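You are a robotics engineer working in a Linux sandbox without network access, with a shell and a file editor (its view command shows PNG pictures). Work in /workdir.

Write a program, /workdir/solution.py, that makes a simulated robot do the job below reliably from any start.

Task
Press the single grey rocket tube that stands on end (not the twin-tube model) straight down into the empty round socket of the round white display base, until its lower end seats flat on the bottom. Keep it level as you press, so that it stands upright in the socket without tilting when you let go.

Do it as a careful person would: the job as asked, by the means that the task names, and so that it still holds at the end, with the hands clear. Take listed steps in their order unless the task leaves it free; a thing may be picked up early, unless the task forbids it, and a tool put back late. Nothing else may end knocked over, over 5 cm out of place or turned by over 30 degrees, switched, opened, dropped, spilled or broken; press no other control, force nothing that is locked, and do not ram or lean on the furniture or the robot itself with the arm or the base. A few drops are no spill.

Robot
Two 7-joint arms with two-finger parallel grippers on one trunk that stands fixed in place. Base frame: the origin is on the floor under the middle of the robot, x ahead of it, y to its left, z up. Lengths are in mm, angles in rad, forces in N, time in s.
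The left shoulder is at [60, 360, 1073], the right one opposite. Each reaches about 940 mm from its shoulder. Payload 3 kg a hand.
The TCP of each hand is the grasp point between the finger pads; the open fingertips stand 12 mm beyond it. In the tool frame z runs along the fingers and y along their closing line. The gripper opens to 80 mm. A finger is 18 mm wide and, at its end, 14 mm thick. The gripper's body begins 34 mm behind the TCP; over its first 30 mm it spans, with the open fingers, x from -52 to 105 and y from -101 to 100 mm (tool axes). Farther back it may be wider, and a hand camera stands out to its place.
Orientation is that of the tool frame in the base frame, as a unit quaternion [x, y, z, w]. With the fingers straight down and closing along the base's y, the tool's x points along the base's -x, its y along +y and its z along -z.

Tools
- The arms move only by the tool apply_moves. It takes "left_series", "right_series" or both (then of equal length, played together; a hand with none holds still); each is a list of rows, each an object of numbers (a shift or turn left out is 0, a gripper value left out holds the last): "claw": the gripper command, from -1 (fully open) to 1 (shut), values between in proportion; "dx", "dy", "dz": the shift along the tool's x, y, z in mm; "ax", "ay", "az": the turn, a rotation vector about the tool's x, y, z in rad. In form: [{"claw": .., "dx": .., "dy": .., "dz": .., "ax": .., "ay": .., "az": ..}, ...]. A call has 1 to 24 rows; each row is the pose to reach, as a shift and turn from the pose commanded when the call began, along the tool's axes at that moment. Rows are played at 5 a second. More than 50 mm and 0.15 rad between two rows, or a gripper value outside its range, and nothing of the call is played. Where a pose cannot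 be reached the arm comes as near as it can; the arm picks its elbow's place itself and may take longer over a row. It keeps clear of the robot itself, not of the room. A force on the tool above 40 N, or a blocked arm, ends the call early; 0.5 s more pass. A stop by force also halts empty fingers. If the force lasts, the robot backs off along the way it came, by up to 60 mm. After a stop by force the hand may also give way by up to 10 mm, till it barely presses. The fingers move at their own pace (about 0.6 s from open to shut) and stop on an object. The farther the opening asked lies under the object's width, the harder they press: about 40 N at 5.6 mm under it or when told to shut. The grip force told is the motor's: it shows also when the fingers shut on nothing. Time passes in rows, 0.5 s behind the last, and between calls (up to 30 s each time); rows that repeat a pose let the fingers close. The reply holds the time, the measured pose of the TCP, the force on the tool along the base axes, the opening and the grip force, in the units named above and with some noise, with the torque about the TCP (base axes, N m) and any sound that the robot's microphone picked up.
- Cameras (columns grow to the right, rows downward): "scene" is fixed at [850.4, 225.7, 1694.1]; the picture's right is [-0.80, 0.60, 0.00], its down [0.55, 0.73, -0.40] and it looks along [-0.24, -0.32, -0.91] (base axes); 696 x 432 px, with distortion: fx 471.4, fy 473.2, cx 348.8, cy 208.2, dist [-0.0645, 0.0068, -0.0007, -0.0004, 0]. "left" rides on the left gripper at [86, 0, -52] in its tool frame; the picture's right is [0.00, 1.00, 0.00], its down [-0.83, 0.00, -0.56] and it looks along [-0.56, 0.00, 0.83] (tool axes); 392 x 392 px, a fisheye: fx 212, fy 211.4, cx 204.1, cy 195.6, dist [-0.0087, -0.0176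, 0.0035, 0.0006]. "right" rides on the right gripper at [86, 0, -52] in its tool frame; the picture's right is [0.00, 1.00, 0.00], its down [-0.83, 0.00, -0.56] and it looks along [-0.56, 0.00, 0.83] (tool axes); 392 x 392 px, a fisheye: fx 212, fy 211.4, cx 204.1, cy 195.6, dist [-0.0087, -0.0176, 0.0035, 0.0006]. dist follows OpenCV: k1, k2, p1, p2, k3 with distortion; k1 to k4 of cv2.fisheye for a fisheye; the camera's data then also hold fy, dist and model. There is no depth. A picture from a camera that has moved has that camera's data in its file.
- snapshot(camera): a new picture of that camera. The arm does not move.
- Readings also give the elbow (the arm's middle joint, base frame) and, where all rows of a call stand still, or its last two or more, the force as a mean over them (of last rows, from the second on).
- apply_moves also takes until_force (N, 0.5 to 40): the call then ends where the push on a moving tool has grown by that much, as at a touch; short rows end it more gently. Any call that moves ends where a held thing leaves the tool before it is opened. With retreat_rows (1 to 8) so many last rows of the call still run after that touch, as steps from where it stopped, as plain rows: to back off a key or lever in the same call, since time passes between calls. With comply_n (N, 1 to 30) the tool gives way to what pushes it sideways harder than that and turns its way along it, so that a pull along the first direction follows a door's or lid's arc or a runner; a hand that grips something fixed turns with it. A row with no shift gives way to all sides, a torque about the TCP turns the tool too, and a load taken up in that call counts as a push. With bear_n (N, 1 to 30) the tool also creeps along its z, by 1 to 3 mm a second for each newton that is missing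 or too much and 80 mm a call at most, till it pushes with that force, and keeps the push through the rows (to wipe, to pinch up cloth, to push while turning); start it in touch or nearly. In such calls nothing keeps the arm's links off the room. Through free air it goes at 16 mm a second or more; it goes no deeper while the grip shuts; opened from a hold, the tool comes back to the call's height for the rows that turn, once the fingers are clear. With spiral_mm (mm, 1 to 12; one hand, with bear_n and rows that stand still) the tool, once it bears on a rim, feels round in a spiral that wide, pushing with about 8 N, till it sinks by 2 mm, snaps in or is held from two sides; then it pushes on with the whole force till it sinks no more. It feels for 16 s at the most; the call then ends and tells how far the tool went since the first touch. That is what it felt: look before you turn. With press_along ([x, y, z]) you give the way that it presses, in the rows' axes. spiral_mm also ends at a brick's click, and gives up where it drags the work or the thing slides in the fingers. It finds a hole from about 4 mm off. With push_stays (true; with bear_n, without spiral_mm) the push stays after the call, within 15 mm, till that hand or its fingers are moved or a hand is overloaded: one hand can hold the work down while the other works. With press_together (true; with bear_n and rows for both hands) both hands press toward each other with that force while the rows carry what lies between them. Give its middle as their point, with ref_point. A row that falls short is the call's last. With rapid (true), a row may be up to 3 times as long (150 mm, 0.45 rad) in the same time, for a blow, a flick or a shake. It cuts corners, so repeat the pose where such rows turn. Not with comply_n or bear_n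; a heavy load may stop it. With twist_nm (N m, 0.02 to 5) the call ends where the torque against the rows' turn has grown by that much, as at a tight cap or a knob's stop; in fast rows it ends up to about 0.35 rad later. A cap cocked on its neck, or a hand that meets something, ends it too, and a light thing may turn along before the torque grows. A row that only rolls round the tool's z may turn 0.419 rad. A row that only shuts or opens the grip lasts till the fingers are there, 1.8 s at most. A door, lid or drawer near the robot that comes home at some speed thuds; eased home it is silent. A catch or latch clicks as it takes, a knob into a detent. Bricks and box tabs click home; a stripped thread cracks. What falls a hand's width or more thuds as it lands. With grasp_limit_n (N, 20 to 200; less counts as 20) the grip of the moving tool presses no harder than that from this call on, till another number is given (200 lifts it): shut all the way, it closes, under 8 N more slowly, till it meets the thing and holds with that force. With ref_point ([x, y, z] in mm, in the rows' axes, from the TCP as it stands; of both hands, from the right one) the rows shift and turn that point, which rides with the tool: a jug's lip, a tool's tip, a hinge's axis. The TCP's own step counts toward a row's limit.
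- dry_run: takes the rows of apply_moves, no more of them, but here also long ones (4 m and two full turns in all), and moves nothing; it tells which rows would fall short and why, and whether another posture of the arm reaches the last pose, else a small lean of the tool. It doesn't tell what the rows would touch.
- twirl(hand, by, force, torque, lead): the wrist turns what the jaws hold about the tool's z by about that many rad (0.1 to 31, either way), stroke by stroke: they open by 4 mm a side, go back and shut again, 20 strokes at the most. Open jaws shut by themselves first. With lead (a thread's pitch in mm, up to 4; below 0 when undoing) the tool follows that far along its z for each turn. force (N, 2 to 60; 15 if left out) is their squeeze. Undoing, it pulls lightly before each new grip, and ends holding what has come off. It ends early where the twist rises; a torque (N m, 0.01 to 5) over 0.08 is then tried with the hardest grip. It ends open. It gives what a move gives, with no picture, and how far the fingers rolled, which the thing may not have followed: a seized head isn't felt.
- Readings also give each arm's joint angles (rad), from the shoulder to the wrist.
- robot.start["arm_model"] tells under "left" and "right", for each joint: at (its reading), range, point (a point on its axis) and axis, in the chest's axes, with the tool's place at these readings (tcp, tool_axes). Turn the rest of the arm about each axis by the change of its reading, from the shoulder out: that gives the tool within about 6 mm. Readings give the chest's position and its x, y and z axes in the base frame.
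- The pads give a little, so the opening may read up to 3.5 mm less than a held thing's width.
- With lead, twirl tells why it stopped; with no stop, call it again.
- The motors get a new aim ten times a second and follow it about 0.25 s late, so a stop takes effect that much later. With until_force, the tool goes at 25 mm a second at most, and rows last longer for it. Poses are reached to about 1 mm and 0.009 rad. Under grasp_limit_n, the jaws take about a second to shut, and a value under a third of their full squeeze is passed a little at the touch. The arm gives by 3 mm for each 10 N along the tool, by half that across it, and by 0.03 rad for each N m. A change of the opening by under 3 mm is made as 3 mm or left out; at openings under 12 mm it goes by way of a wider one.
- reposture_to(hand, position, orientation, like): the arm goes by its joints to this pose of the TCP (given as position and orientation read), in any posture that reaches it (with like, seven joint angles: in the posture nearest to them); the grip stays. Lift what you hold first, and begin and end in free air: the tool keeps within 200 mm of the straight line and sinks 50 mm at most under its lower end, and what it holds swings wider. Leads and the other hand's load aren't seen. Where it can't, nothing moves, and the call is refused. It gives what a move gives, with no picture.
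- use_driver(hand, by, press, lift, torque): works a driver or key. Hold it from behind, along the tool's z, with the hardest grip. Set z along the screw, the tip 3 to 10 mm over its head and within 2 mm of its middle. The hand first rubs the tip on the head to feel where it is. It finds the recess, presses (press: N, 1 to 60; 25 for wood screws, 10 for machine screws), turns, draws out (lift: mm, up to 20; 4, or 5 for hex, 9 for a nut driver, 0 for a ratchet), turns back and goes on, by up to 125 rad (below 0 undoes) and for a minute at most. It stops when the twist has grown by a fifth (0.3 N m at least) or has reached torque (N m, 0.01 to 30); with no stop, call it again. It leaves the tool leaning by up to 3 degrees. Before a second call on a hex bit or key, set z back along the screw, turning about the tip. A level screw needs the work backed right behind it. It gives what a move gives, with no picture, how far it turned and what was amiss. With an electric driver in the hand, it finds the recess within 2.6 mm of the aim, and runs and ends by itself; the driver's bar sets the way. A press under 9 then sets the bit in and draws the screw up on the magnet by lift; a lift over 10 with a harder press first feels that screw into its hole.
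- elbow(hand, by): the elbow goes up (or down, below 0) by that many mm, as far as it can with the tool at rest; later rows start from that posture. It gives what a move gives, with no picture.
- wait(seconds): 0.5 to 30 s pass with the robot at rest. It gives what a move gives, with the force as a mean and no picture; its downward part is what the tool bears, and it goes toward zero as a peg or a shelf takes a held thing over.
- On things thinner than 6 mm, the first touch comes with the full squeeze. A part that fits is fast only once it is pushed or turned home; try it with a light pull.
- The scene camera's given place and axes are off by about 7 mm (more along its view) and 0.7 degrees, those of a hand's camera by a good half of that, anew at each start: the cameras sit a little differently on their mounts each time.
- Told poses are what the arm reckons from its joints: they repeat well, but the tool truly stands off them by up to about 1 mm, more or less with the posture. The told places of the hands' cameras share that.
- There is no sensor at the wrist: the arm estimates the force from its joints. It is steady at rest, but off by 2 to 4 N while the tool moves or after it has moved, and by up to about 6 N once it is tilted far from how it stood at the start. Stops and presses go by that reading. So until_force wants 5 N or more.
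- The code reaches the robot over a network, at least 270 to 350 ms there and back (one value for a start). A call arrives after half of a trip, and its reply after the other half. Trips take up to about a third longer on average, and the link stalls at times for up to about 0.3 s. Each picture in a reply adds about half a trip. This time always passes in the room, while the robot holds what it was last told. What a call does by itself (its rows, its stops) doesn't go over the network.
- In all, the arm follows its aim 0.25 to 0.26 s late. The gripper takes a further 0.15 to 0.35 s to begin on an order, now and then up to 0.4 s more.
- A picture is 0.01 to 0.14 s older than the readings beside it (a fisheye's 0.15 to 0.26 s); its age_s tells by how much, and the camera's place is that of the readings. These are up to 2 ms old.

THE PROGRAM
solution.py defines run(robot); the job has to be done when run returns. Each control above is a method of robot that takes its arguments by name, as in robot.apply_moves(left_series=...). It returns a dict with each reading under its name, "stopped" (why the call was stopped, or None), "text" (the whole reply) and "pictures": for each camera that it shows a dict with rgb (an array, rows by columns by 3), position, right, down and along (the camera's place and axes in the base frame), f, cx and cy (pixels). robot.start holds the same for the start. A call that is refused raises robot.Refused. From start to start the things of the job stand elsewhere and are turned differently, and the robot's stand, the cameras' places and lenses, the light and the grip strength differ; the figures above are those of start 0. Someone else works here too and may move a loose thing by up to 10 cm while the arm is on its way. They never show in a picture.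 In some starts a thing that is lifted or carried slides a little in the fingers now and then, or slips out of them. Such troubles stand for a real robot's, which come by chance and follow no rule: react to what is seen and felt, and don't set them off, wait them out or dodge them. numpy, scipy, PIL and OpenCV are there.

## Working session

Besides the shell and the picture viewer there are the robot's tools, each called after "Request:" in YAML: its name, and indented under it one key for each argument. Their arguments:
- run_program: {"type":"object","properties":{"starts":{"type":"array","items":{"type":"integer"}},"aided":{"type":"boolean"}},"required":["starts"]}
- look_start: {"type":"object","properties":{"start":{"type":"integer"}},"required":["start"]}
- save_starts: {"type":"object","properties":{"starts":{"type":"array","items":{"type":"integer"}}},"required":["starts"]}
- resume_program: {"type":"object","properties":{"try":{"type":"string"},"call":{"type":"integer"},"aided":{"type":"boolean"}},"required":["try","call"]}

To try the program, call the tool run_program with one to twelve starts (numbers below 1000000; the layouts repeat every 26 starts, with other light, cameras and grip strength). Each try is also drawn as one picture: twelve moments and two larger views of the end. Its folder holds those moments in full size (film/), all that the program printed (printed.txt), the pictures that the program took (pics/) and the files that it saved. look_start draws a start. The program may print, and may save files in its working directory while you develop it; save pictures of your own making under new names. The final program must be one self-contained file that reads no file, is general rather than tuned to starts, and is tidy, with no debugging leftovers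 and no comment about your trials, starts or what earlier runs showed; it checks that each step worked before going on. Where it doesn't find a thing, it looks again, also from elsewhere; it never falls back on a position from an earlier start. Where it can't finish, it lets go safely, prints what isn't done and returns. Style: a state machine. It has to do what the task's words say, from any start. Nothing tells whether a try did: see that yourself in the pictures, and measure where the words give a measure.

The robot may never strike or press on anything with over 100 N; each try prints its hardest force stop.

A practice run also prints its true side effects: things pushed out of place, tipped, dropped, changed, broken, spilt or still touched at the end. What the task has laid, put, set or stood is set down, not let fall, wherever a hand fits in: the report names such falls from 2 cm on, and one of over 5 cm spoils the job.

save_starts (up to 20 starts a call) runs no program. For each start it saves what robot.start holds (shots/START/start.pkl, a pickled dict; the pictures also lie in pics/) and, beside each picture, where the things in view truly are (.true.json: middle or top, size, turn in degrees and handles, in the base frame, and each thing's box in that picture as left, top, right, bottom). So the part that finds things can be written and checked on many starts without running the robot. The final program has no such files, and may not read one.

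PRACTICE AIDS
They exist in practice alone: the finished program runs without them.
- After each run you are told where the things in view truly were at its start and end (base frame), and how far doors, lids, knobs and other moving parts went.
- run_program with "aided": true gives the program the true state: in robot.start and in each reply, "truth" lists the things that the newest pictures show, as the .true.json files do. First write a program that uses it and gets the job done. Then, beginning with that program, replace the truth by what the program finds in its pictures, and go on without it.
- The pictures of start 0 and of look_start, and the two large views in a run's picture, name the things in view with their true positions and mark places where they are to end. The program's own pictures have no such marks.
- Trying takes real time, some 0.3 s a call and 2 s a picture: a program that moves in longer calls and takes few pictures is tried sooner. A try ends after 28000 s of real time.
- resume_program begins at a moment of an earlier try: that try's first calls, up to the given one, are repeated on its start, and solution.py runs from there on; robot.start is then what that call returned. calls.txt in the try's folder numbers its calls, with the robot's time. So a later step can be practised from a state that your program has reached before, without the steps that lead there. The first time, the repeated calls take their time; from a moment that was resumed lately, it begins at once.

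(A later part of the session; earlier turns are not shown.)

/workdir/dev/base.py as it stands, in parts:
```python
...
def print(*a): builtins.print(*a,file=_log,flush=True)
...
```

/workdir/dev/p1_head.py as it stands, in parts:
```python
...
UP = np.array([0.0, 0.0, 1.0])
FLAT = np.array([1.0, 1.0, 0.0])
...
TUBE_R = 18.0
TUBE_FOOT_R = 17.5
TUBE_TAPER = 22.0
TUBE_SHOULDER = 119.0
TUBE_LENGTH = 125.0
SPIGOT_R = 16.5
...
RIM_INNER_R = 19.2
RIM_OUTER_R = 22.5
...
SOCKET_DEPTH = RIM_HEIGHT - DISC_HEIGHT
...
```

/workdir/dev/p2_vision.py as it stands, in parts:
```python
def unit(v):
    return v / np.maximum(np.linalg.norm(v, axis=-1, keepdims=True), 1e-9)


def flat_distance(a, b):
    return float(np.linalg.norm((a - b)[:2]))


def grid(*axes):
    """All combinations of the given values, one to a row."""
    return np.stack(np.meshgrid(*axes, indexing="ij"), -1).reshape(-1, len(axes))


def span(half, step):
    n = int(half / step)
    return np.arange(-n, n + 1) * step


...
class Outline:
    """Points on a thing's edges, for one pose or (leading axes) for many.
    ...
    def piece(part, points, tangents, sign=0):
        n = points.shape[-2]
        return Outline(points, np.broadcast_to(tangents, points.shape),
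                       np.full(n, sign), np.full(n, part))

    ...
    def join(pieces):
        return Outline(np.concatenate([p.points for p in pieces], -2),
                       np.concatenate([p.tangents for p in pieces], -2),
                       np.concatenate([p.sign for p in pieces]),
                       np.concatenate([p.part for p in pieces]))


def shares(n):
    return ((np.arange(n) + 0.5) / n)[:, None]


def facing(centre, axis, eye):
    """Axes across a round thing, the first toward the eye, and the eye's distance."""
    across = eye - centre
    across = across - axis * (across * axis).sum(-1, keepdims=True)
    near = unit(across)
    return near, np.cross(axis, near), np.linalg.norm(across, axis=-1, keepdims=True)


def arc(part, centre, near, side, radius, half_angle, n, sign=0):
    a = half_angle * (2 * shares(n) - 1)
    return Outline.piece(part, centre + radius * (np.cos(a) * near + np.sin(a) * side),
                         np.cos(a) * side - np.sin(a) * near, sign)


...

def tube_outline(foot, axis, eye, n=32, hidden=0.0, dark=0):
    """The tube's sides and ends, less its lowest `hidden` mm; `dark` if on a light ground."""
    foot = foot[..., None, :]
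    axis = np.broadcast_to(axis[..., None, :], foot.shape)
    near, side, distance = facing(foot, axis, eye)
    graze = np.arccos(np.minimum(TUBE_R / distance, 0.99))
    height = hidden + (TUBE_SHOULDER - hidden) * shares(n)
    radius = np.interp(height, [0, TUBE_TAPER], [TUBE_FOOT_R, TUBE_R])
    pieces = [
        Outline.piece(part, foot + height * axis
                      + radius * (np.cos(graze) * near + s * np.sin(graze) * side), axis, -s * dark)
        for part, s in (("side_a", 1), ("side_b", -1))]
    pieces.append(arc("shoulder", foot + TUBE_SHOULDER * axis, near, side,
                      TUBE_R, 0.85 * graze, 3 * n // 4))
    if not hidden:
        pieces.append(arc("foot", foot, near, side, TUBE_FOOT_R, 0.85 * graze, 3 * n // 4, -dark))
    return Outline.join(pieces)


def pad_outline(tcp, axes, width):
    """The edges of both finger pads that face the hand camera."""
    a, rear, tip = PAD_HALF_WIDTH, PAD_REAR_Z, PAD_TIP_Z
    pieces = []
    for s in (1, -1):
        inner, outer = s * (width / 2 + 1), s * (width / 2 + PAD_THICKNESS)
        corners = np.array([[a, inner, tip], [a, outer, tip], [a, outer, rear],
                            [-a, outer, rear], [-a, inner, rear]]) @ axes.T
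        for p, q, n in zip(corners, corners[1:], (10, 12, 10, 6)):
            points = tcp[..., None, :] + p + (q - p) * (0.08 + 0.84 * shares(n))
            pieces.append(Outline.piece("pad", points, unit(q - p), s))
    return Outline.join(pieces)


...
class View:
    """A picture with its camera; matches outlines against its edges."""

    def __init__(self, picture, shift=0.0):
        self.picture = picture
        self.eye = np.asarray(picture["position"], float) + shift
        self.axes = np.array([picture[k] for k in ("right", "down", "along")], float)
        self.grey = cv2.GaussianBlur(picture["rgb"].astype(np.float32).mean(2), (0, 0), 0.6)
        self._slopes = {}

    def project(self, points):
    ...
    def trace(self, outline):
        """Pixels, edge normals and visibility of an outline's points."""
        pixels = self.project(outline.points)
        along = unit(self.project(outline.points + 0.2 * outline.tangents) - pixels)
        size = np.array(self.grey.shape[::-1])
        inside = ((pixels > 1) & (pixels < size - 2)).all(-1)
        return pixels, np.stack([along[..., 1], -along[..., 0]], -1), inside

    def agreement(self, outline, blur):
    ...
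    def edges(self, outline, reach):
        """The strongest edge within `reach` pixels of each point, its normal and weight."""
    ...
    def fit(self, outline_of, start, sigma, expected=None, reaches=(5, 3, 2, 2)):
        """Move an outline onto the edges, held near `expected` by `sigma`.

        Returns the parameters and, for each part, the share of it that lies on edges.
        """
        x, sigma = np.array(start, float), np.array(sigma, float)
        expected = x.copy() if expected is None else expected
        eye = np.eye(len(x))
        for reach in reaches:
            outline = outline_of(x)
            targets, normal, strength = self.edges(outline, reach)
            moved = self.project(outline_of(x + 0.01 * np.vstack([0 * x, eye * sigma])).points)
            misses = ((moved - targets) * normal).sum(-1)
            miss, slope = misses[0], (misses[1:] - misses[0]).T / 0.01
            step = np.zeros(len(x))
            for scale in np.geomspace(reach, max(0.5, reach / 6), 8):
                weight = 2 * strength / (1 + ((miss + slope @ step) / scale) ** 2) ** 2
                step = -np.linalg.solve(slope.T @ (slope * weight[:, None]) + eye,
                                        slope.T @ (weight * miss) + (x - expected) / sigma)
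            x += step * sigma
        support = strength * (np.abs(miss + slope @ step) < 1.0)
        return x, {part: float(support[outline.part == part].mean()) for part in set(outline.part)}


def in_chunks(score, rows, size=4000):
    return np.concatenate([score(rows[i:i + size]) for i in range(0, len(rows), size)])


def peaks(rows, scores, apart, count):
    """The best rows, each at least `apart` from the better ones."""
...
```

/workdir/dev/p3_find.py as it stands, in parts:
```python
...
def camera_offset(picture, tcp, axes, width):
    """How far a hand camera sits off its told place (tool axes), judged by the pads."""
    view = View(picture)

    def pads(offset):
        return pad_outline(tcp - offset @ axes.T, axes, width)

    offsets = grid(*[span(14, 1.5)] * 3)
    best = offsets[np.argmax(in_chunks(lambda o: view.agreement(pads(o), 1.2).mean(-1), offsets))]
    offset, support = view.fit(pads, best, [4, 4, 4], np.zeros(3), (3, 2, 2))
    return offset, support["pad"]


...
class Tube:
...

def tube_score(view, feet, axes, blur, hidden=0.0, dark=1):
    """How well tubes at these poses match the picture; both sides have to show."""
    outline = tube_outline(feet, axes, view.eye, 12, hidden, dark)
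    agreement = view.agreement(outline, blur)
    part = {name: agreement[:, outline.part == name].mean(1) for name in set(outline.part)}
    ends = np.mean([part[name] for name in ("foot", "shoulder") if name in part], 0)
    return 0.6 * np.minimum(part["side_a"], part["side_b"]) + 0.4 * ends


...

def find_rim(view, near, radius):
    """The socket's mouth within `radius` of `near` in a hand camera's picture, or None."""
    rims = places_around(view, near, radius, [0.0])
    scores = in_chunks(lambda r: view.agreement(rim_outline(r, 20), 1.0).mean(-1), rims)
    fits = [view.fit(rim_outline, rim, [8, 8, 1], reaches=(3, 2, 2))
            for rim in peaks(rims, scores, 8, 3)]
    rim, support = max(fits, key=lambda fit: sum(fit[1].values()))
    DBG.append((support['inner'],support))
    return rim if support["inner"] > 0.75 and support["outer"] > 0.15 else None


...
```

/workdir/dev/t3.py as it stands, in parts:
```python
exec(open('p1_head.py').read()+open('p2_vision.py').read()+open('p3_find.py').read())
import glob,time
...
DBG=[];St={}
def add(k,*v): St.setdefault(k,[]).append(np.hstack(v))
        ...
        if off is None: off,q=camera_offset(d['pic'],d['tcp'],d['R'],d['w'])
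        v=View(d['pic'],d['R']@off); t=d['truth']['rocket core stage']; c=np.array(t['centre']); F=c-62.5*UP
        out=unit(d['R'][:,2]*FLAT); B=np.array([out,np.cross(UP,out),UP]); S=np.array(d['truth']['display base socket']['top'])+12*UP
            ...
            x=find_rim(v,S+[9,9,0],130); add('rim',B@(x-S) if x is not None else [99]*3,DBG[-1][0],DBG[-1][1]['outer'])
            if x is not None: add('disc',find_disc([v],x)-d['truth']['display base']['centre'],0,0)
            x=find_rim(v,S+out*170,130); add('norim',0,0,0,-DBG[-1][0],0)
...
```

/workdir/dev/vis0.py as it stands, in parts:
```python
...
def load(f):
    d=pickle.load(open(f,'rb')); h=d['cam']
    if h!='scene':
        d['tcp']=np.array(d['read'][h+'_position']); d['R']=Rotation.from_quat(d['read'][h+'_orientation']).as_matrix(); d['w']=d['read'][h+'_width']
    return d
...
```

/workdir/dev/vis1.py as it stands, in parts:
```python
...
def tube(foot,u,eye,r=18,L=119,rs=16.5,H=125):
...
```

View /workdir/pics/m.png

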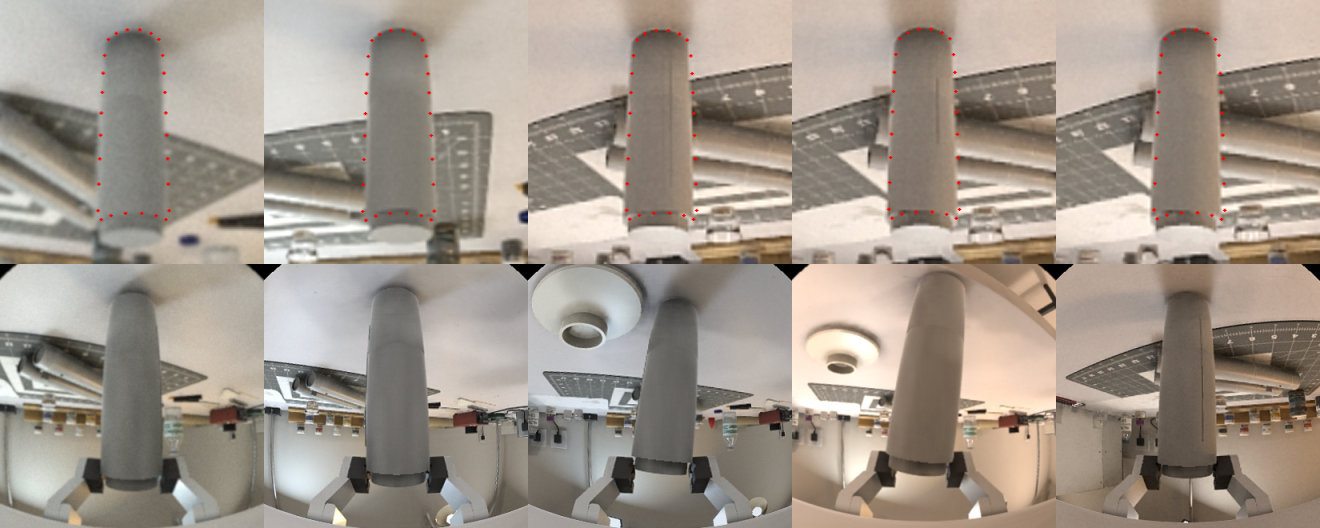

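```bash
cd /workdir/dev; python3 - <<'E'
s=open('p2_vision.py').read()
old=s[s.index("def tube_outline"):s.index("def pad_outline")]
new='''def tube_outline(foot, axis, eye, n=32, hidden=0.0):
    """The tube's sides and ends as seen from `eye`, less its lowest `hidden` mm."""
    foot = foot[..., None, :]
    axis = np.broadcast_to(axis[..., None, :], foot.shape)
    near, side, distance = facing(foot, axis, eye)
    graze = np.arccos(np.minimum(TUBE_R / distance, 0.99))
    height = hidden + (TUBE_SHOULDER - hidden) * shares(n)
    radius = np.interp(height, [0, TUBE_TAPER], [TUBE_FOOT_R, TUBE_R])
    pieces = [
        Outline.piece(part, foot + height * axis
                      + radius * (np.cos(graze) * near + s * np.sin(graze) * side), axis)
        for part, s in (("side_a", 1), ("side_b", -1))]
    ends = [("shoulder", TUBE_SHOULDER, TUBE_R), ("top", TUBE_LENGTH, SPIGOT_R)]
    if not hidden:
        ends.append(("foot", 0.0, TUBE_FOOT_R))
    pieces += [arc(part, foot + z * axis, near, side, r, 0.85 * graze, 3 * n // 4)
               for part, z, r in ends]
    return Outline.join(pieces)


'''
s=s.replace(old,new)
s=s.replace('''    def __init__(self, picture, shift=0.0):
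        self.picture = picture
        self.eye = np.asarray(picture["position"], float) + shift
''','''    def __init__(self, picture, shift=0.0, palm=None):
        """`palm`: a point on the gripper body's edge, and that edge's direction."""
        self.picture = picture
        self.eye = np.asarray(picture["position"], float) + shift
        self.clear_side = np.zeros(3) if palm is None else np.cross(palm[0] - self.eye, palm[1])
''')
s=s.replace('''        inside = ((pixels > 1) & (pixels < size - 2)).all(-1)
''','''        inside = ((pixels > 1) & (pixels < size - 2)).all(-1)
        inside &= (outline.points - self.eye) @ self.clear_side <= 0
''')
s=s.replace('''        Returns the parameters and, for each part, the share of it that lies on edges.
''','''        Returns the parameters and, for each part in view, the share that lies on edges.
''')
s=s.replace('''        return x, {part: float(support[outline.part == part].mean()) for part in set(outline.part)}
''','''        inside = self.trace(outline)[2]
        parts = {str(name): outline.part == name for name in np.unique(outline.part)}
        return x, {name: float(support[points & inside].mean())
                   for name, points in parts.items() if inside[points].mean() > 0.5}
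''')
open('p2_vision.py','w').write(s)
s=open('p1_head.py').read()
s+='''PALM_EDGE = np.array([31.0, 0.0, -34.0])   # the gripper's body hides what lies behind it

'''
open('p1_head.py','w').write(s.replace('8.55\n\n','8.55\n'))
s=open('p3_find.py').read()
old=s[s.index("def tube_score"):s.index("def find_rim")]
new='''def tube_score(view, feet, axes, blur, hidden=0.0):
    """How well tubes at these poses match the picture; both sides have to show."""
    outline = tube_outline(feet, axes, view.eye, 12, hidden)
    agreement = view.agreement(outline, blur)
    part = {name: agreement[:, outline.part == name].mean(1) for name in np.unique(outline.part)}
    return (0.4 * np.minimum(part["side_a"], part["side_b"]) + 0.3 * part.get("foot", 0.0)
            + 0.15 * (part["shoulder"] + part["top"]))


def tube_quality(support):
    """From 0 to 1: how fully a fitted tube lies on edges."""
    sides = [support.get(name, 0.0) for name in ("side_a", "side_b")]
    ends = [support[name] for name in ("foot", "shoulder", "top") if name in support] or [0.0]
    return float(min(sides) + np.mean(sides) + 2 * np.mean(ends)) / 4


def best_tube_fit(fits):
    x, support = max(fits, key=lambda fit: tube_quality(fit[1]))
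    DBG.append((tube_quality(support),support))
    return x if tube_quality(support) > TUBE_SEEN else None


def places_around(view, centre, radius, heights):
    """Places about two pixels apart round `centre`, at these heights above it."""
    step = np.linalg.norm(centre - view.eye) / 100
    return centre + grid(span(radius, step), span(radius, step), heights)


def find_standing_tube(view, near, radius, heights=(0.0,), hidden=0.0):
    """The upright tube within `radius` of `near` in a hand camera's picture, or None."""
    feet = places_around(view, near, radius, heights)
    scores = in_chunks(lambda f: tube_score(view, f, UP, 1.5, hidden), feet)
    foot = best_tube_fit(
        view.fit(lambda f: tube_outline(f, UP, view.eye, hidden=hidden), start, [8, 8, 2])
        for start in peaks(feet, scores, 6, 12))
    return None if foot is None else Tube(foot, UP)


def track_tube(view, last, outward, hidden=0.0):
    """The held tube, which may have slid or swung since it was at `last`, or None."""
    across = unit(np.cross(last.axis, outward))
    moves = np.array([np.cross(across, last.axis), across, last.axis])

    def poses(x):
        """x: shift of the gripped end (out, across, up), and of the foot against it."""
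        axis = unit(last.axis - x[..., 3:] @ moves[:2] / TUBE_LENGTH)
        return last.top + x[..., :3] @ moves - TUBE_LENGTH * axis, axis

    def fit(start, sigma):
        return view.fit(lambda x: tube_outline(*poses(x), view.eye, hidden=hidden),
                        start, sigma, np.zeros(5))

    x, support = fit(np.zeros(5), [0.3, 1, 3, 3, 3])
    DBG.append((min(v for k,v in support.items() if k!='top'),support))
    if any(share < 0.45 for name, share in support.items() if name != "top"):
        rows = grid(span(6, 3), span(2, 2), np.arange(-32, 13, 2), span(24, 4), span(24, 2))
        scores = in_chunks(lambda r: tube_score(view, *poses(r), 2.0, hidden), rows)
        x = best_tube_fit([(x, support)] + [fit(start, [2, 2, 30, 15, 15])
                                            for start in peaks(rows, scores, 5, 16)])
    return None if x is None else Tube(*poses(x))


'''
s=s.replace(old,new).replace('support["pad"]','support.get("pad", 0.0)').replace("DBG.append((support['inner'],support))","DBG.append((support.get('inner',0),support))").replace('support["inner"] > 0.75 and support["outer"] > 0.15','support.get("inner", 0) > 0.75 and support.get("outer", 0) > 0.15')
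open('p3_find.py','w').write(s)
s=open('t3.py').read()
s=s.replace("v=View(d['pic'],d['R']@off)","v=View(d['pic'],d['R']@off,(d['tcp']+d['R']@PALM_EDGE,d['R'][:,1]))").replace("DBG=[];","DBG=[];TUBE_SEEN=0.45;")
s=s.replace("            if x is not None: add('disc'","            add('diff',B@(x-S)-e,0,0)\n            if x is not None: add('disc'")
open('t3.py','w').write(s)
E
python3 t3.py
```

```text
_start1/s07_right_lift.pkl [-0.4 -0.4 -0. ] 1.1 1 0.14 0.61 1.4
_start1/s08_right_near.pkl [-0.1 -0.1  0.3] 0.6 1 0.38 0.71 1.4
_start1/s10_right_over.pkl [-0.6 -0.3  0.2] 1.0 1 0.28 0.62 1.4
_start12/s05_left_lift.pkl [-2.2  0.3 -0.9] 1.3 1 0.05 0.64 1.5
_start12/s14_left_lift.pkl [-1.7 -0.2 -0.7] 2.3 0 0.1 0.7 1.5
_start12/s16_left_down.pkl [-1.1 -0.4 -0.7] 1.2 0 0.41 0.69 1.5
start15/s06_right_near.pkl [-0.3 -0.8  1.7] 6.3 4 0.01 0.61 1.5
start15/s07_right_slid.pkl [-0.3 -0.6  1. ] 3.4 4 0.16 0.6 1.5
start15/s08_right_down.pkl [ 0.2 -0.8  2.3] 8.8 8 0.12 0.6 1.5
_start9/s05_right_lift.pkl [-2.3 -1.  -1.7] 1.7 1 0.12 0.66 1.5
_start9/s06_right_slid.pkl [-2.2 -1.  -1.7] 1.3 1 0.44 0.63 1.5
_start9/s15_right_near.pkl [-2.8 -1.4 -1.3] 7.4 9 0.14 0.63 1.5
_start9/s16_right_slid.pkl [-2.1 -1.4 -1.1] 9.5 9 0.16 0.67 1.5
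_start9/s17_right_down.pkl [-1.7 -1.1 -0.7] 5.5 7 0.19 0.65 1.5
tube A 21 mean [ 0.58 -0.59  0.74] sd [3.13 1.02 1.66] max [8.54 2.09 6.05] q [0.58 0.59 0.62] [0.15 0.16 0.18]
notube 42 mean [0. 0. 0.] sd [0. 0. 0.] max [0. 0. 0.] q [-0.53 -0.52 -0.52] [0. 0. 0.]
tube B 21 mean [-0.1  -0.44 -0.03] sd [0.65 0.88 0.86] max [1.23 2.19 1.78] q [0.64 0.64 0.66] [0.06 0.06 0.06]
tube C 4 mean [0.26 0.09 0.19] sd [0.3  0.77 0.63] max [0.63 1.18 1.16] q [0.61 0.61 0.69] [0.06 0.06 0.06]
tube D 21 mean [ 0.13 -0.2  -0.15] sd [0.46 0.83 0.53] max [1.16 1.42 1.12] q [0.61 0.65 0.7 ] [0.07 0.07 0.08]
tube held 21 mean [ 0.04 -0.07  0.02] sd [0.56 0.86 0.66] max [1.11 1.88 1.25] q [0.67 0.67 0.68] [0.07 0.07 0.08]
track lift 17 mean [-0.04 -0.19 -0.06] sd [0.57 0.67 0.85] max [1.54 1.32 1.91] q [0.57 0.65 0.68] [0.11 0.36 1.  ]
track near 15 mean [-0.05  0.1   0.09] sd [0.35 0.63 0.7 ] max [0.81 1.29 1.53] q [0.56 0.6  0.62] [0.06 0.34 0.71]
track over 15 mean [-0.12  0.18 -0.  ] sd [0.38 0.67 0.74] max [0.76 1.64 1.78] q [0.6  0.62 0.63] [0.05 0.38 0.96]
track in 16 mean [-0.13  0.1  -0.54] sd [0.49 0.77 0.74] max [1.52 1.92 1.72] q [0.49 0.59 0.62] [0.05 0.52 2.64]
tube done 16 mean [ 1.48 -0.03  0.14] sd [1.21 0.84 0.69] max [4.5  1.52 1.59] q [0.63 0.63 0.64] [0.05 0.05 0.05]
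rim 14 mean [-0.38 -0.51  0.06] sd [0.49 0.71 0.63] max [1.39 1.89 1.42] q [0.97 0.97 0.97] [0.54 0.62 0.82]
diff 14 mean [-0.12 -0.29 -0.07] sd [0.79 0.54 0.45] max [2.3  1.47 1.06] q [0. 0. 0.] [0. 0. 0.]
disc 14 mean [-0.19 -0.48 -9.94] sd [0.57 1.33 0.63] max [ 1.61  2.72 10.61] q [0. 0. 0.] [0. 0. 0.]
norim 14 mean [0. 0. 0.] sd [0. 0. 0.] max [0. 0. 0.] q [-0.43 -0.07 -0.05] [0. 0. 0.]
track slid 2 mean [-2.04  0.13 -0.78] sd [0.21 0.19 0.15] max [2.25 0.32 0.93] q [0.53 0.53] [1.35 1.9  2.45]
track down 2 mean [-0.31 -0.78 -1.03] sd [0.06 0.36 0.26] max [0.38 1.13 1.29] q [0.58 0.64] [0.8  0.82 0.85]
```

```bash
cd /workdir/dev; cat >> p3_find.py <<'E'

def is_smooth(view, tube):
    """Whether the tube's face is plain along its length, as clutter is not."""
    near, side, _ = facing(tube.foot, tube.axis, view.eye)
    turns = np.linspace(-0.7, 0.7, 7)[:, None, None]
    points = (tube.foot + (25 + 85 * shares(18)) * tube.axis
              + TUBE_R * (np.cos(turns) * near + np.sin(turns) * side))
    grey = ndimage.map_coordinates(view.grey, view.project(points).T[::-1], order=1, mode="nearest")
    return np.percentile(np.abs(np.diff(np.log(grey.mean(1) + 15))), 90), np.percentile(np.abs(np.diff(np.log(grey + 15),axis=0)), 90)


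def collar_outline(rim, eye):
    """The near half of the socket's ring, which stays in view round a seated tube."""
    rim = rim[..., None, :]
    near, side, _ = facing(rim, UP, eye)
    return Outline.join([arc("inner", rim, near, side, RIM_INNER_R, 1.4, 32, -1),
                         arc("outer", rim, near, side, RIM_OUTER_R, 1.4, 32, 1),
                         arc("root", rim - SOCKET_DEPTH * UP, near, side, RIM_OUTER_R, 1.2, 32)])

E
cat > t5.py <<'E'
exec(open('p1_head.py').read()+open('p2_vision.py').read()+open('p3_find.py').read())
import glob
from vis0 import load
np.set_printoptions(precision=2,suppress=True,linewidth=220)
DBG=[];TUBE_SEEN=0.3;St={}
def add(k,*v): St.setdefault(k,[]).append(np.hstack(v))
for r in sorted(glob.glob('../runs/00[56]_start*')):
    off=None
    for f in sorted(glob.glob(r+'/s*.pkl')):
        d=load(f); tag=f[:-4].split('_')[-1]
        if d['cam']=='scene': continue
        if off is None: off,q=camera_offset(d['pic'],d['tcp'],d['R'],d['w'])
        v=View(d['pic'],d['R']@off,(d['tcp']+d['R']@PALM_EDGE,d['R'][:,1])); t=d['truth']['rocket core stage']; F=np.array(t['centre'])*FLAT+t['foot_top_z'][0]*UP
        if tag in('A','B','D'):
            x=find_standing_tube(v,F,30); add('true'+tag,DBG[-1][0],is_smooth(v,x),tube_score(v,x.foot[None],UP,1.0))
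            for o in([0,170,0],[0,-170,0],[170,0,0]):
                x=find_standing_tube(v,F+np.array(o)*(1 if tag=='A' else .5),130 if tag=='A' else 30)
                if x: add('false'+tag,DBG[-1][0],is_smooth(v,x),tube_score(v,x.foot[None],UP,1.0))
        if tag in('in','free','done','D','held','B'):
            neg=tag in 'D held B' or r.endswith('005_start1')
            x=find_standing_tube(v,F,6,hidden=22)
            y,s=v.fit(lambda c:collar_outline(c,v.eye),x.foot+12*UP,[2,2,1],reaches=(4,3,2))
            _,s2=v.fit(lambda f:tube_outline(f,UP,v.eye),x.foot,[.5,.5,.5],reaches=(2,2))
            o=collar_outline(y,v.eye); a=v.agreement(o,0.8)
            add(('neg ' if neg else 'pos ')+tag,s['inner'],s['outer'],s['root'],s2['foot'],flat_distance(x.foot,y),a[:32].mean(),a.mean())
for k,a in sorted(St.items()):
    a=np.array(a); print(k,len(a),'min',a.min(0),'med',np.median(a,0),'max',a.max(0))
E
python3 t5.py
```

```text
Traceback (most recent call last):
  File "/workdir/dev/t5.py", line 22, in <module>
    y,s=v.fit(lambda c:collar_outline(c,v.eye),x.foot+12*UP,[2,2,1],reaches=(4,3,2))
                                               ^^^^^^
AttributeError: 'NoneType' object has no attribute 'foot'
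```

```bash
cd /workdir; ls; ls dev; cat dev/p1_head.py; cat dev/p2_vision.py
```

```text
dev
mont.py
ov.py
pics
runs
shots
solution.py
start0
z2.py
zoom.py
base.py
c1.py
c2.py
c3.py
e1.py
e2.py
e3.py
e4.py
maps.pkl
maps2.pkl
p1_head.py
p2_vision.py
p3_find.py
reach.py
t1.py
t2.py
t3.py
t4.py
t5.py
vis0.py
vis1.py
z3.py
"""Press the standing rocket tube into the socket of the round display base.

The tube and the base are found by matching their outlines in the pictures.
One hand takes the tube near its top with the gentlest grip, leaning by 45
degrees so that its camera sees the tube's whole length, carries it in short
stages, measures the socket from close by, and presses the tube in.

Lengths are in mm, angles in rad, forces in N; places are in the base frame.
"""

import math
from dataclasses import dataclass
from enum import Enum, auto

import cv2
import numpy as np
from scipy import ndimage
from scipy.spatial.transform import Rotation

UP = np.array([0.0, 0.0, 1.0])
FLAT = np.array([1.0, 1.0, 0.0])

# The bench, and the part of it that is searched.
BENCH_Z = 800.0
SEARCH_X = (450.0, 1020.0)
SEARCH_Y = (-520.0, 560.0)

# The tube: tapered at its foot, with a short spigot above its shoulder.
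TUBE_R = 18.0
TUBE_FOOT_R = 17.5
TUBE_TAPER = 22.0
TUBE_SHOULDER = 119.0
TUBE_LENGTH = 125.0
SPIGOT_R = 16.5

# The base: a disc with a raised ring, the socket, off its middle.
DISC_R = 50.0
DISC_HEIGHT = 8.0
RIM_HEIGHT = 20.0
RIM_INNER_R = 19.2
RIM_OUTER_R = 22.5
SOCKET_OFFSET = 22.0
SOCKET_DEPTH = RIM_HEIGHT - DISC_HEIGHT

# The dark finger pads as the hand camera sees them, in tool axes.
PAD_HALF_WIDTH = 9.6
PAD_THICKNESS = 9.0
PAD_REAR_Z = -5.25
PAD_TIP_Z = 8.55
PALM_EDGE = np.array([31.0, 0.0, -34.0])   # the gripper's body hides what lies behind it


def unit(v):
    return v / np.maximum(np.linalg.norm(v, axis=-1, keepdims=True), 1e-9)


def flat_distance(a, b):
    return float(np.linalg.norm((a - b)[:2]))


def grid(*axes):
    """All combinations of the given values, one to a row."""
    return np.stack(np.meshgrid(*axes, indexing="ij"), -1).reshape(-1, len(axes))


def span(half, step):
    n = int(half / step)
    return np.arange(-n, n + 1) * step


# ---------------------------------------------------------------- outlines


@dataclass
class Outline:
    """Points on a thing's edges, for one pose or (leading axes) for many.

    sign is 1 where the picture is brighter to the left of the tangent, -1
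    where it is darker there, and 0 where it may be either.
    """

    points: np.ndarray
    tangents: np.ndarray
    sign: np.ndarray
    part: np.ndarray

    @staticmethod
    def piece(part, points, tangents, sign=0):
        n = points.shape[-2]
        return Outline(points, np.broadcast_to(tangents, points.shape),
                       np.full(n, sign), np.full(n, part))

    @staticmethod
    def join(pieces):
        return Outline(np.concatenate([p.points for p in pieces], -2),
                       np.concatenate([p.tangents for p in pieces], -2),
                       np.concatenate([p.sign for p in pieces]),
                       np.concatenate([p.part for p in pieces]))


def shares(n):
    return ((np.arange(n) + 0.5) / n)[:, None]


def facing(centre, axis, eye):
    """Axes across a round thing, the first toward the eye, and the eye's distance."""
    across = eye - centre
    across = across - axis * (across * axis).sum(-1, keepdims=True)
    near = unit(across)
    return near, np.cross(axis, near), np.linalg.norm(across, axis=-1, keepdims=True)


def arc(part, centre, near, side, radius, half_angle, n, sign=0):
    a = half_angle * (2 * shares(n) - 1)
    return Outline.piece(part, centre + radius * (np.cos(a) * near + np.sin(a) * side),
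                         np.cos(a) * side - np.sin(a) * near, sign)


def circle(part, centre, radius, n, sign=0):
    x, y, _ = np.eye(3)
    return arc(part, centre[..., None, :], x, y, radius, math.pi, n, sign)


def rim_outline(rim, n=64):
    return Outline.join([circle("inner", rim, RIM_INNER_R, n, -1),
                         circle("outer", rim, RIM_OUTER_R, n, 1)])


def disc_outline(centre, n=48):
    return circle("disc", centre + (DISC_HEIGHT - 1) * UP, DISC_R - 0.5, n)


def tube_outline(foot, axis, eye, n=32, hidden=0.0):
    """The tube's sides and ends as seen from `eye`, less its lowest `hidden` mm."""
    foot = foot[..., None, :]
    axis = np.broadcast_to(axis[..., None, :], foot.shape)
    near, side, distance = facing(foot, axis, eye)
    graze = np.arccos(np.minimum(TUBE_R / distance, 0.99))
    height = hidden + (TUBE_SHOULDER - hidden) * shares(n)
    radius = np.interp(height, [0, TUBE_TAPER], [TUBE_FOOT_R, TUBE_R])
    pieces = [
        Outline.piece(part, foot + height * axis
                      + radius * (np.cos(graze) * near + s * np.sin(graze) * side), axis)
        for part, s in (("side_a", 1), ("side_b", -1))]
    ends = [("shoulder", TUBE_SHOULDER, TUBE_R), ("top", TUBE_LENGTH, SPIGOT_R)]
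    if not hidden:
        ends.append(("foot", 0.0, TUBE_FOOT_R))
    pieces += [arc(part, foot + z * axis, near, side, r, 0.85 * graze, 3 * n // 4)
               for part, z, r in ends]
    return Outline.join(pieces)


def pad_outline(tcp, axes, width):
    """The edges of both finger pads that face the hand camera."""
    a, rear, tip = PAD_HALF_WIDTH, PAD_REAR_Z, PAD_TIP_Z
    pieces = []
    for s in (1, -1):
        inner, outer = s * (width / 2 + 1), s * (width / 2 + PAD_THICKNESS)
        corners = np.array([[a, inner, tip], [a, outer, tip], [a, outer, rear],
                            [-a, outer, rear], [-a, inner, rear]]) @ axes.T
        for p, q, n in zip(corners, corners[1:], (10, 12, 10, 6)):
            points = tcp[..., None, :] + p + (q - p) * (0.08 + 0.84 * shares(n))
            pieces.append(Outline.piece("pad", points, unit(q - p), s))
    return Outline.join(pieces)


# ---------------------------------------------------------------- pictures


class View:
    """A picture with its camera; matches outlines against its edges."""

    def __init__(self, picture, shift=0.0, palm=None):
        """`palm`: a point on the gripper body's edge, and that edge's direction."""
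        self.picture = picture
        self.eye = np.asarray(picture["position"], float) + shift
        self.clear_side = np.zeros(3) if palm is None else np.cross(palm[0] - self.eye, palm[1])
        self.axes = np.array([picture[k] for k in ("right", "down", "along")], float)
        self.grey = cv2.GaussianBlur(picture["rgb"].astype(np.float32).mean(2), (0, 0), 0.6)
        self._slopes = {}

    def project(self, points):
        pic = self.picture
        x, y, z = np.moveaxis((points - self.eye) @ self.axes.T, -1, 0)
        k = pic.get("dist", np.zeros(5))
        if pic.get("model") == "fisheye":
            r = np.hypot(x, y) + 1e-9
            t = np.arctan2(r, z)
            q = t * t
            gain = t * (1 + q * (k[0] + q * (k[1] + q * (k[2] + q * k[3])))) / r
            u, v = x * gain, y * gain
        else:
            x, y = x / z, y / z
            q = x * x + y * y
            gain = 1 + q * (k[0] + q * (k[1] + q * k[4]))
            u = x * gain + 2 * k[2] * x * y + k[3] * (q + 2 * x * x)
            v = y * gain + 2 * k[3] * x * y + k[2] * (q + 2 * y * y)
        return np.stack([pic["f"] * u + pic["cx"], pic.get("fy", pic["f"]) * v + pic["cy"]], -1)

    def trace(self, outline):
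        """Pixels, edge normals and visibility of an outline's points."""
        pixels = self.project(outline.points)
        along = unit(self.project(outline.points + 0.2 * outline.tangents) - pixels)
        size = np.array(self.grey.shape[::-1])
        inside = ((pixels > 1) & (pixels < size - 2)).all(-1)
        inside &= (outline.points - self.eye) @ self.clear_side <= 0
        return pixels, np.stack([along[..., 1], -along[..., 0]], -1), inside

    def agreement(self, outline, blur):
        """For each point, from -1 to 1: how well an edge runs along the outline."""
        if blur not in self._slopes:
            self._slopes[blur] = np.gradient(cv2.GaussianBlur(np.log(self.grey + 15), (0, 0), blur))
        pixels, normal, inside = self.trace(outline)
        col, row = np.moveaxis(np.round(pixels * inside[..., None]).astype(int), -1, 0)
        gy, gx = (g[row, col] for g in self._slopes[blur])
        across = gx * normal[..., 0] + gy * normal[..., 1]
        across = np.where(outline.sign == 0, np.abs(across), across * outline.sign)
        along = np.abs(gx * normal[..., 1] - gy * normal[..., 0])
        return inside * (across - along) / (np.hypot(gx, gy) + 0.02 / blur)

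    def edges(self, outline, reach):
        """The strongest edge within `reach` pixels of each point, its normal and weight."""
        pixels, normal, inside = self.trace(outline)
        offsets = span(reach + 1, 0.5)
        line = pixels[:, None] + offsets[:, None] * normal[:, None]
        along = (normal[:, ::-1] * [-1, 1])[:, None]
        profile = np.mean([ndimage.map_coordinates(self.grey, (line + k * along).T[::-1],
                                                   order=1, mode="nearest").T
                           for k in (-1, 0, 1)], 0)
        slope, offsets = profile[:, 2:] - profile[:, :-2], offsets[1:-1]
        sign = outline.sign[:, None]
        slope = np.where(sign == 0, np.abs(slope), slope * sign)
        best = 1 + np.argmax(slope[:, 1:-1] * (1 - 0.3 * (offsets[1:-1] / reach) ** 2), 1)
        a, b, c = (slope[np.arange(len(best)), best + k] for k in (-1, 0, 1))
        shift = offsets[best] + 0.5 * np.clip(0.5 * (a - c) / np.minimum(a - 2 * b + c, -1e-3), -1, 1)
        is_peak = inside & (b > 0) & (b >= 0.98 * np.maximum(a, c))
        return pixels + shift[:, None] * normal, normal, is_peak * b * b / (b * b + 16)

    def fit(self, outline_of, start, sigma, expected=None, reaches=(5, 3, 2, 2)):
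        """Move an outline onto the edges, held near `expected` by `sigma`.

        Returns the parameters and, for each part in view, the share that lies on edges.
        """
        x, sigma = np.array(start, float), np.array(sigma, float)
        expected = x.copy() if expected is None else expected
        eye = np.eye(len(x))
        for reach in reaches:
            outline = outline_of(x)
            targets, normal, strength = self.edges(outline, reach)
            moved = self.project(outline_of(x + 0.01 * np.vstack([0 * x, eye * sigma])).points)
            misses = ((moved - targets) * normal).sum(-1)
            miss, slope = misses[0], (misses[1:] - misses[0]).T / 0.01
            step = np.zeros(len(x))
            for scale in np.geomspace(reach, max(0.5, reach / 6), 8):
                weight = 2 * strength / (1 + ((miss + slope @ step) / scale) ** 2) ** 2
                step = -np.linalg.solve(slope.T @ (slope * weight[:, None]) + eye,
                                        slope.T @ (weight * miss) + (x - expected) / sigma)
            x += step * sigma
        support = strength * (np.abs(miss + slope @ step) < 1.0)
        inside = self.trace(outline)[2]
        parts = {str(name): outline.part == name for name in np.unique(outline.part)}
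        return x, {name: float(support[points & inside].mean())
                   for name, points in parts.items() if inside[points].mean() > 0.5}


def in_chunks(score, rows, size=4000):
    return np.concatenate([score(rows[i:i + size]) for i in range(0, len(rows), size)])


def peaks(rows, scores, apart, count):
    """The best rows, each at least `apart` from the better ones."""
    scores, best = scores.copy(), []
    while len(best) < count and np.isfinite(scores.max()):
        best.append(rows[np.argmax(scores)])
        scores[np.linalg.norm(rows - best[-1], axis=1) < apart] = -np.inf
    return best
```

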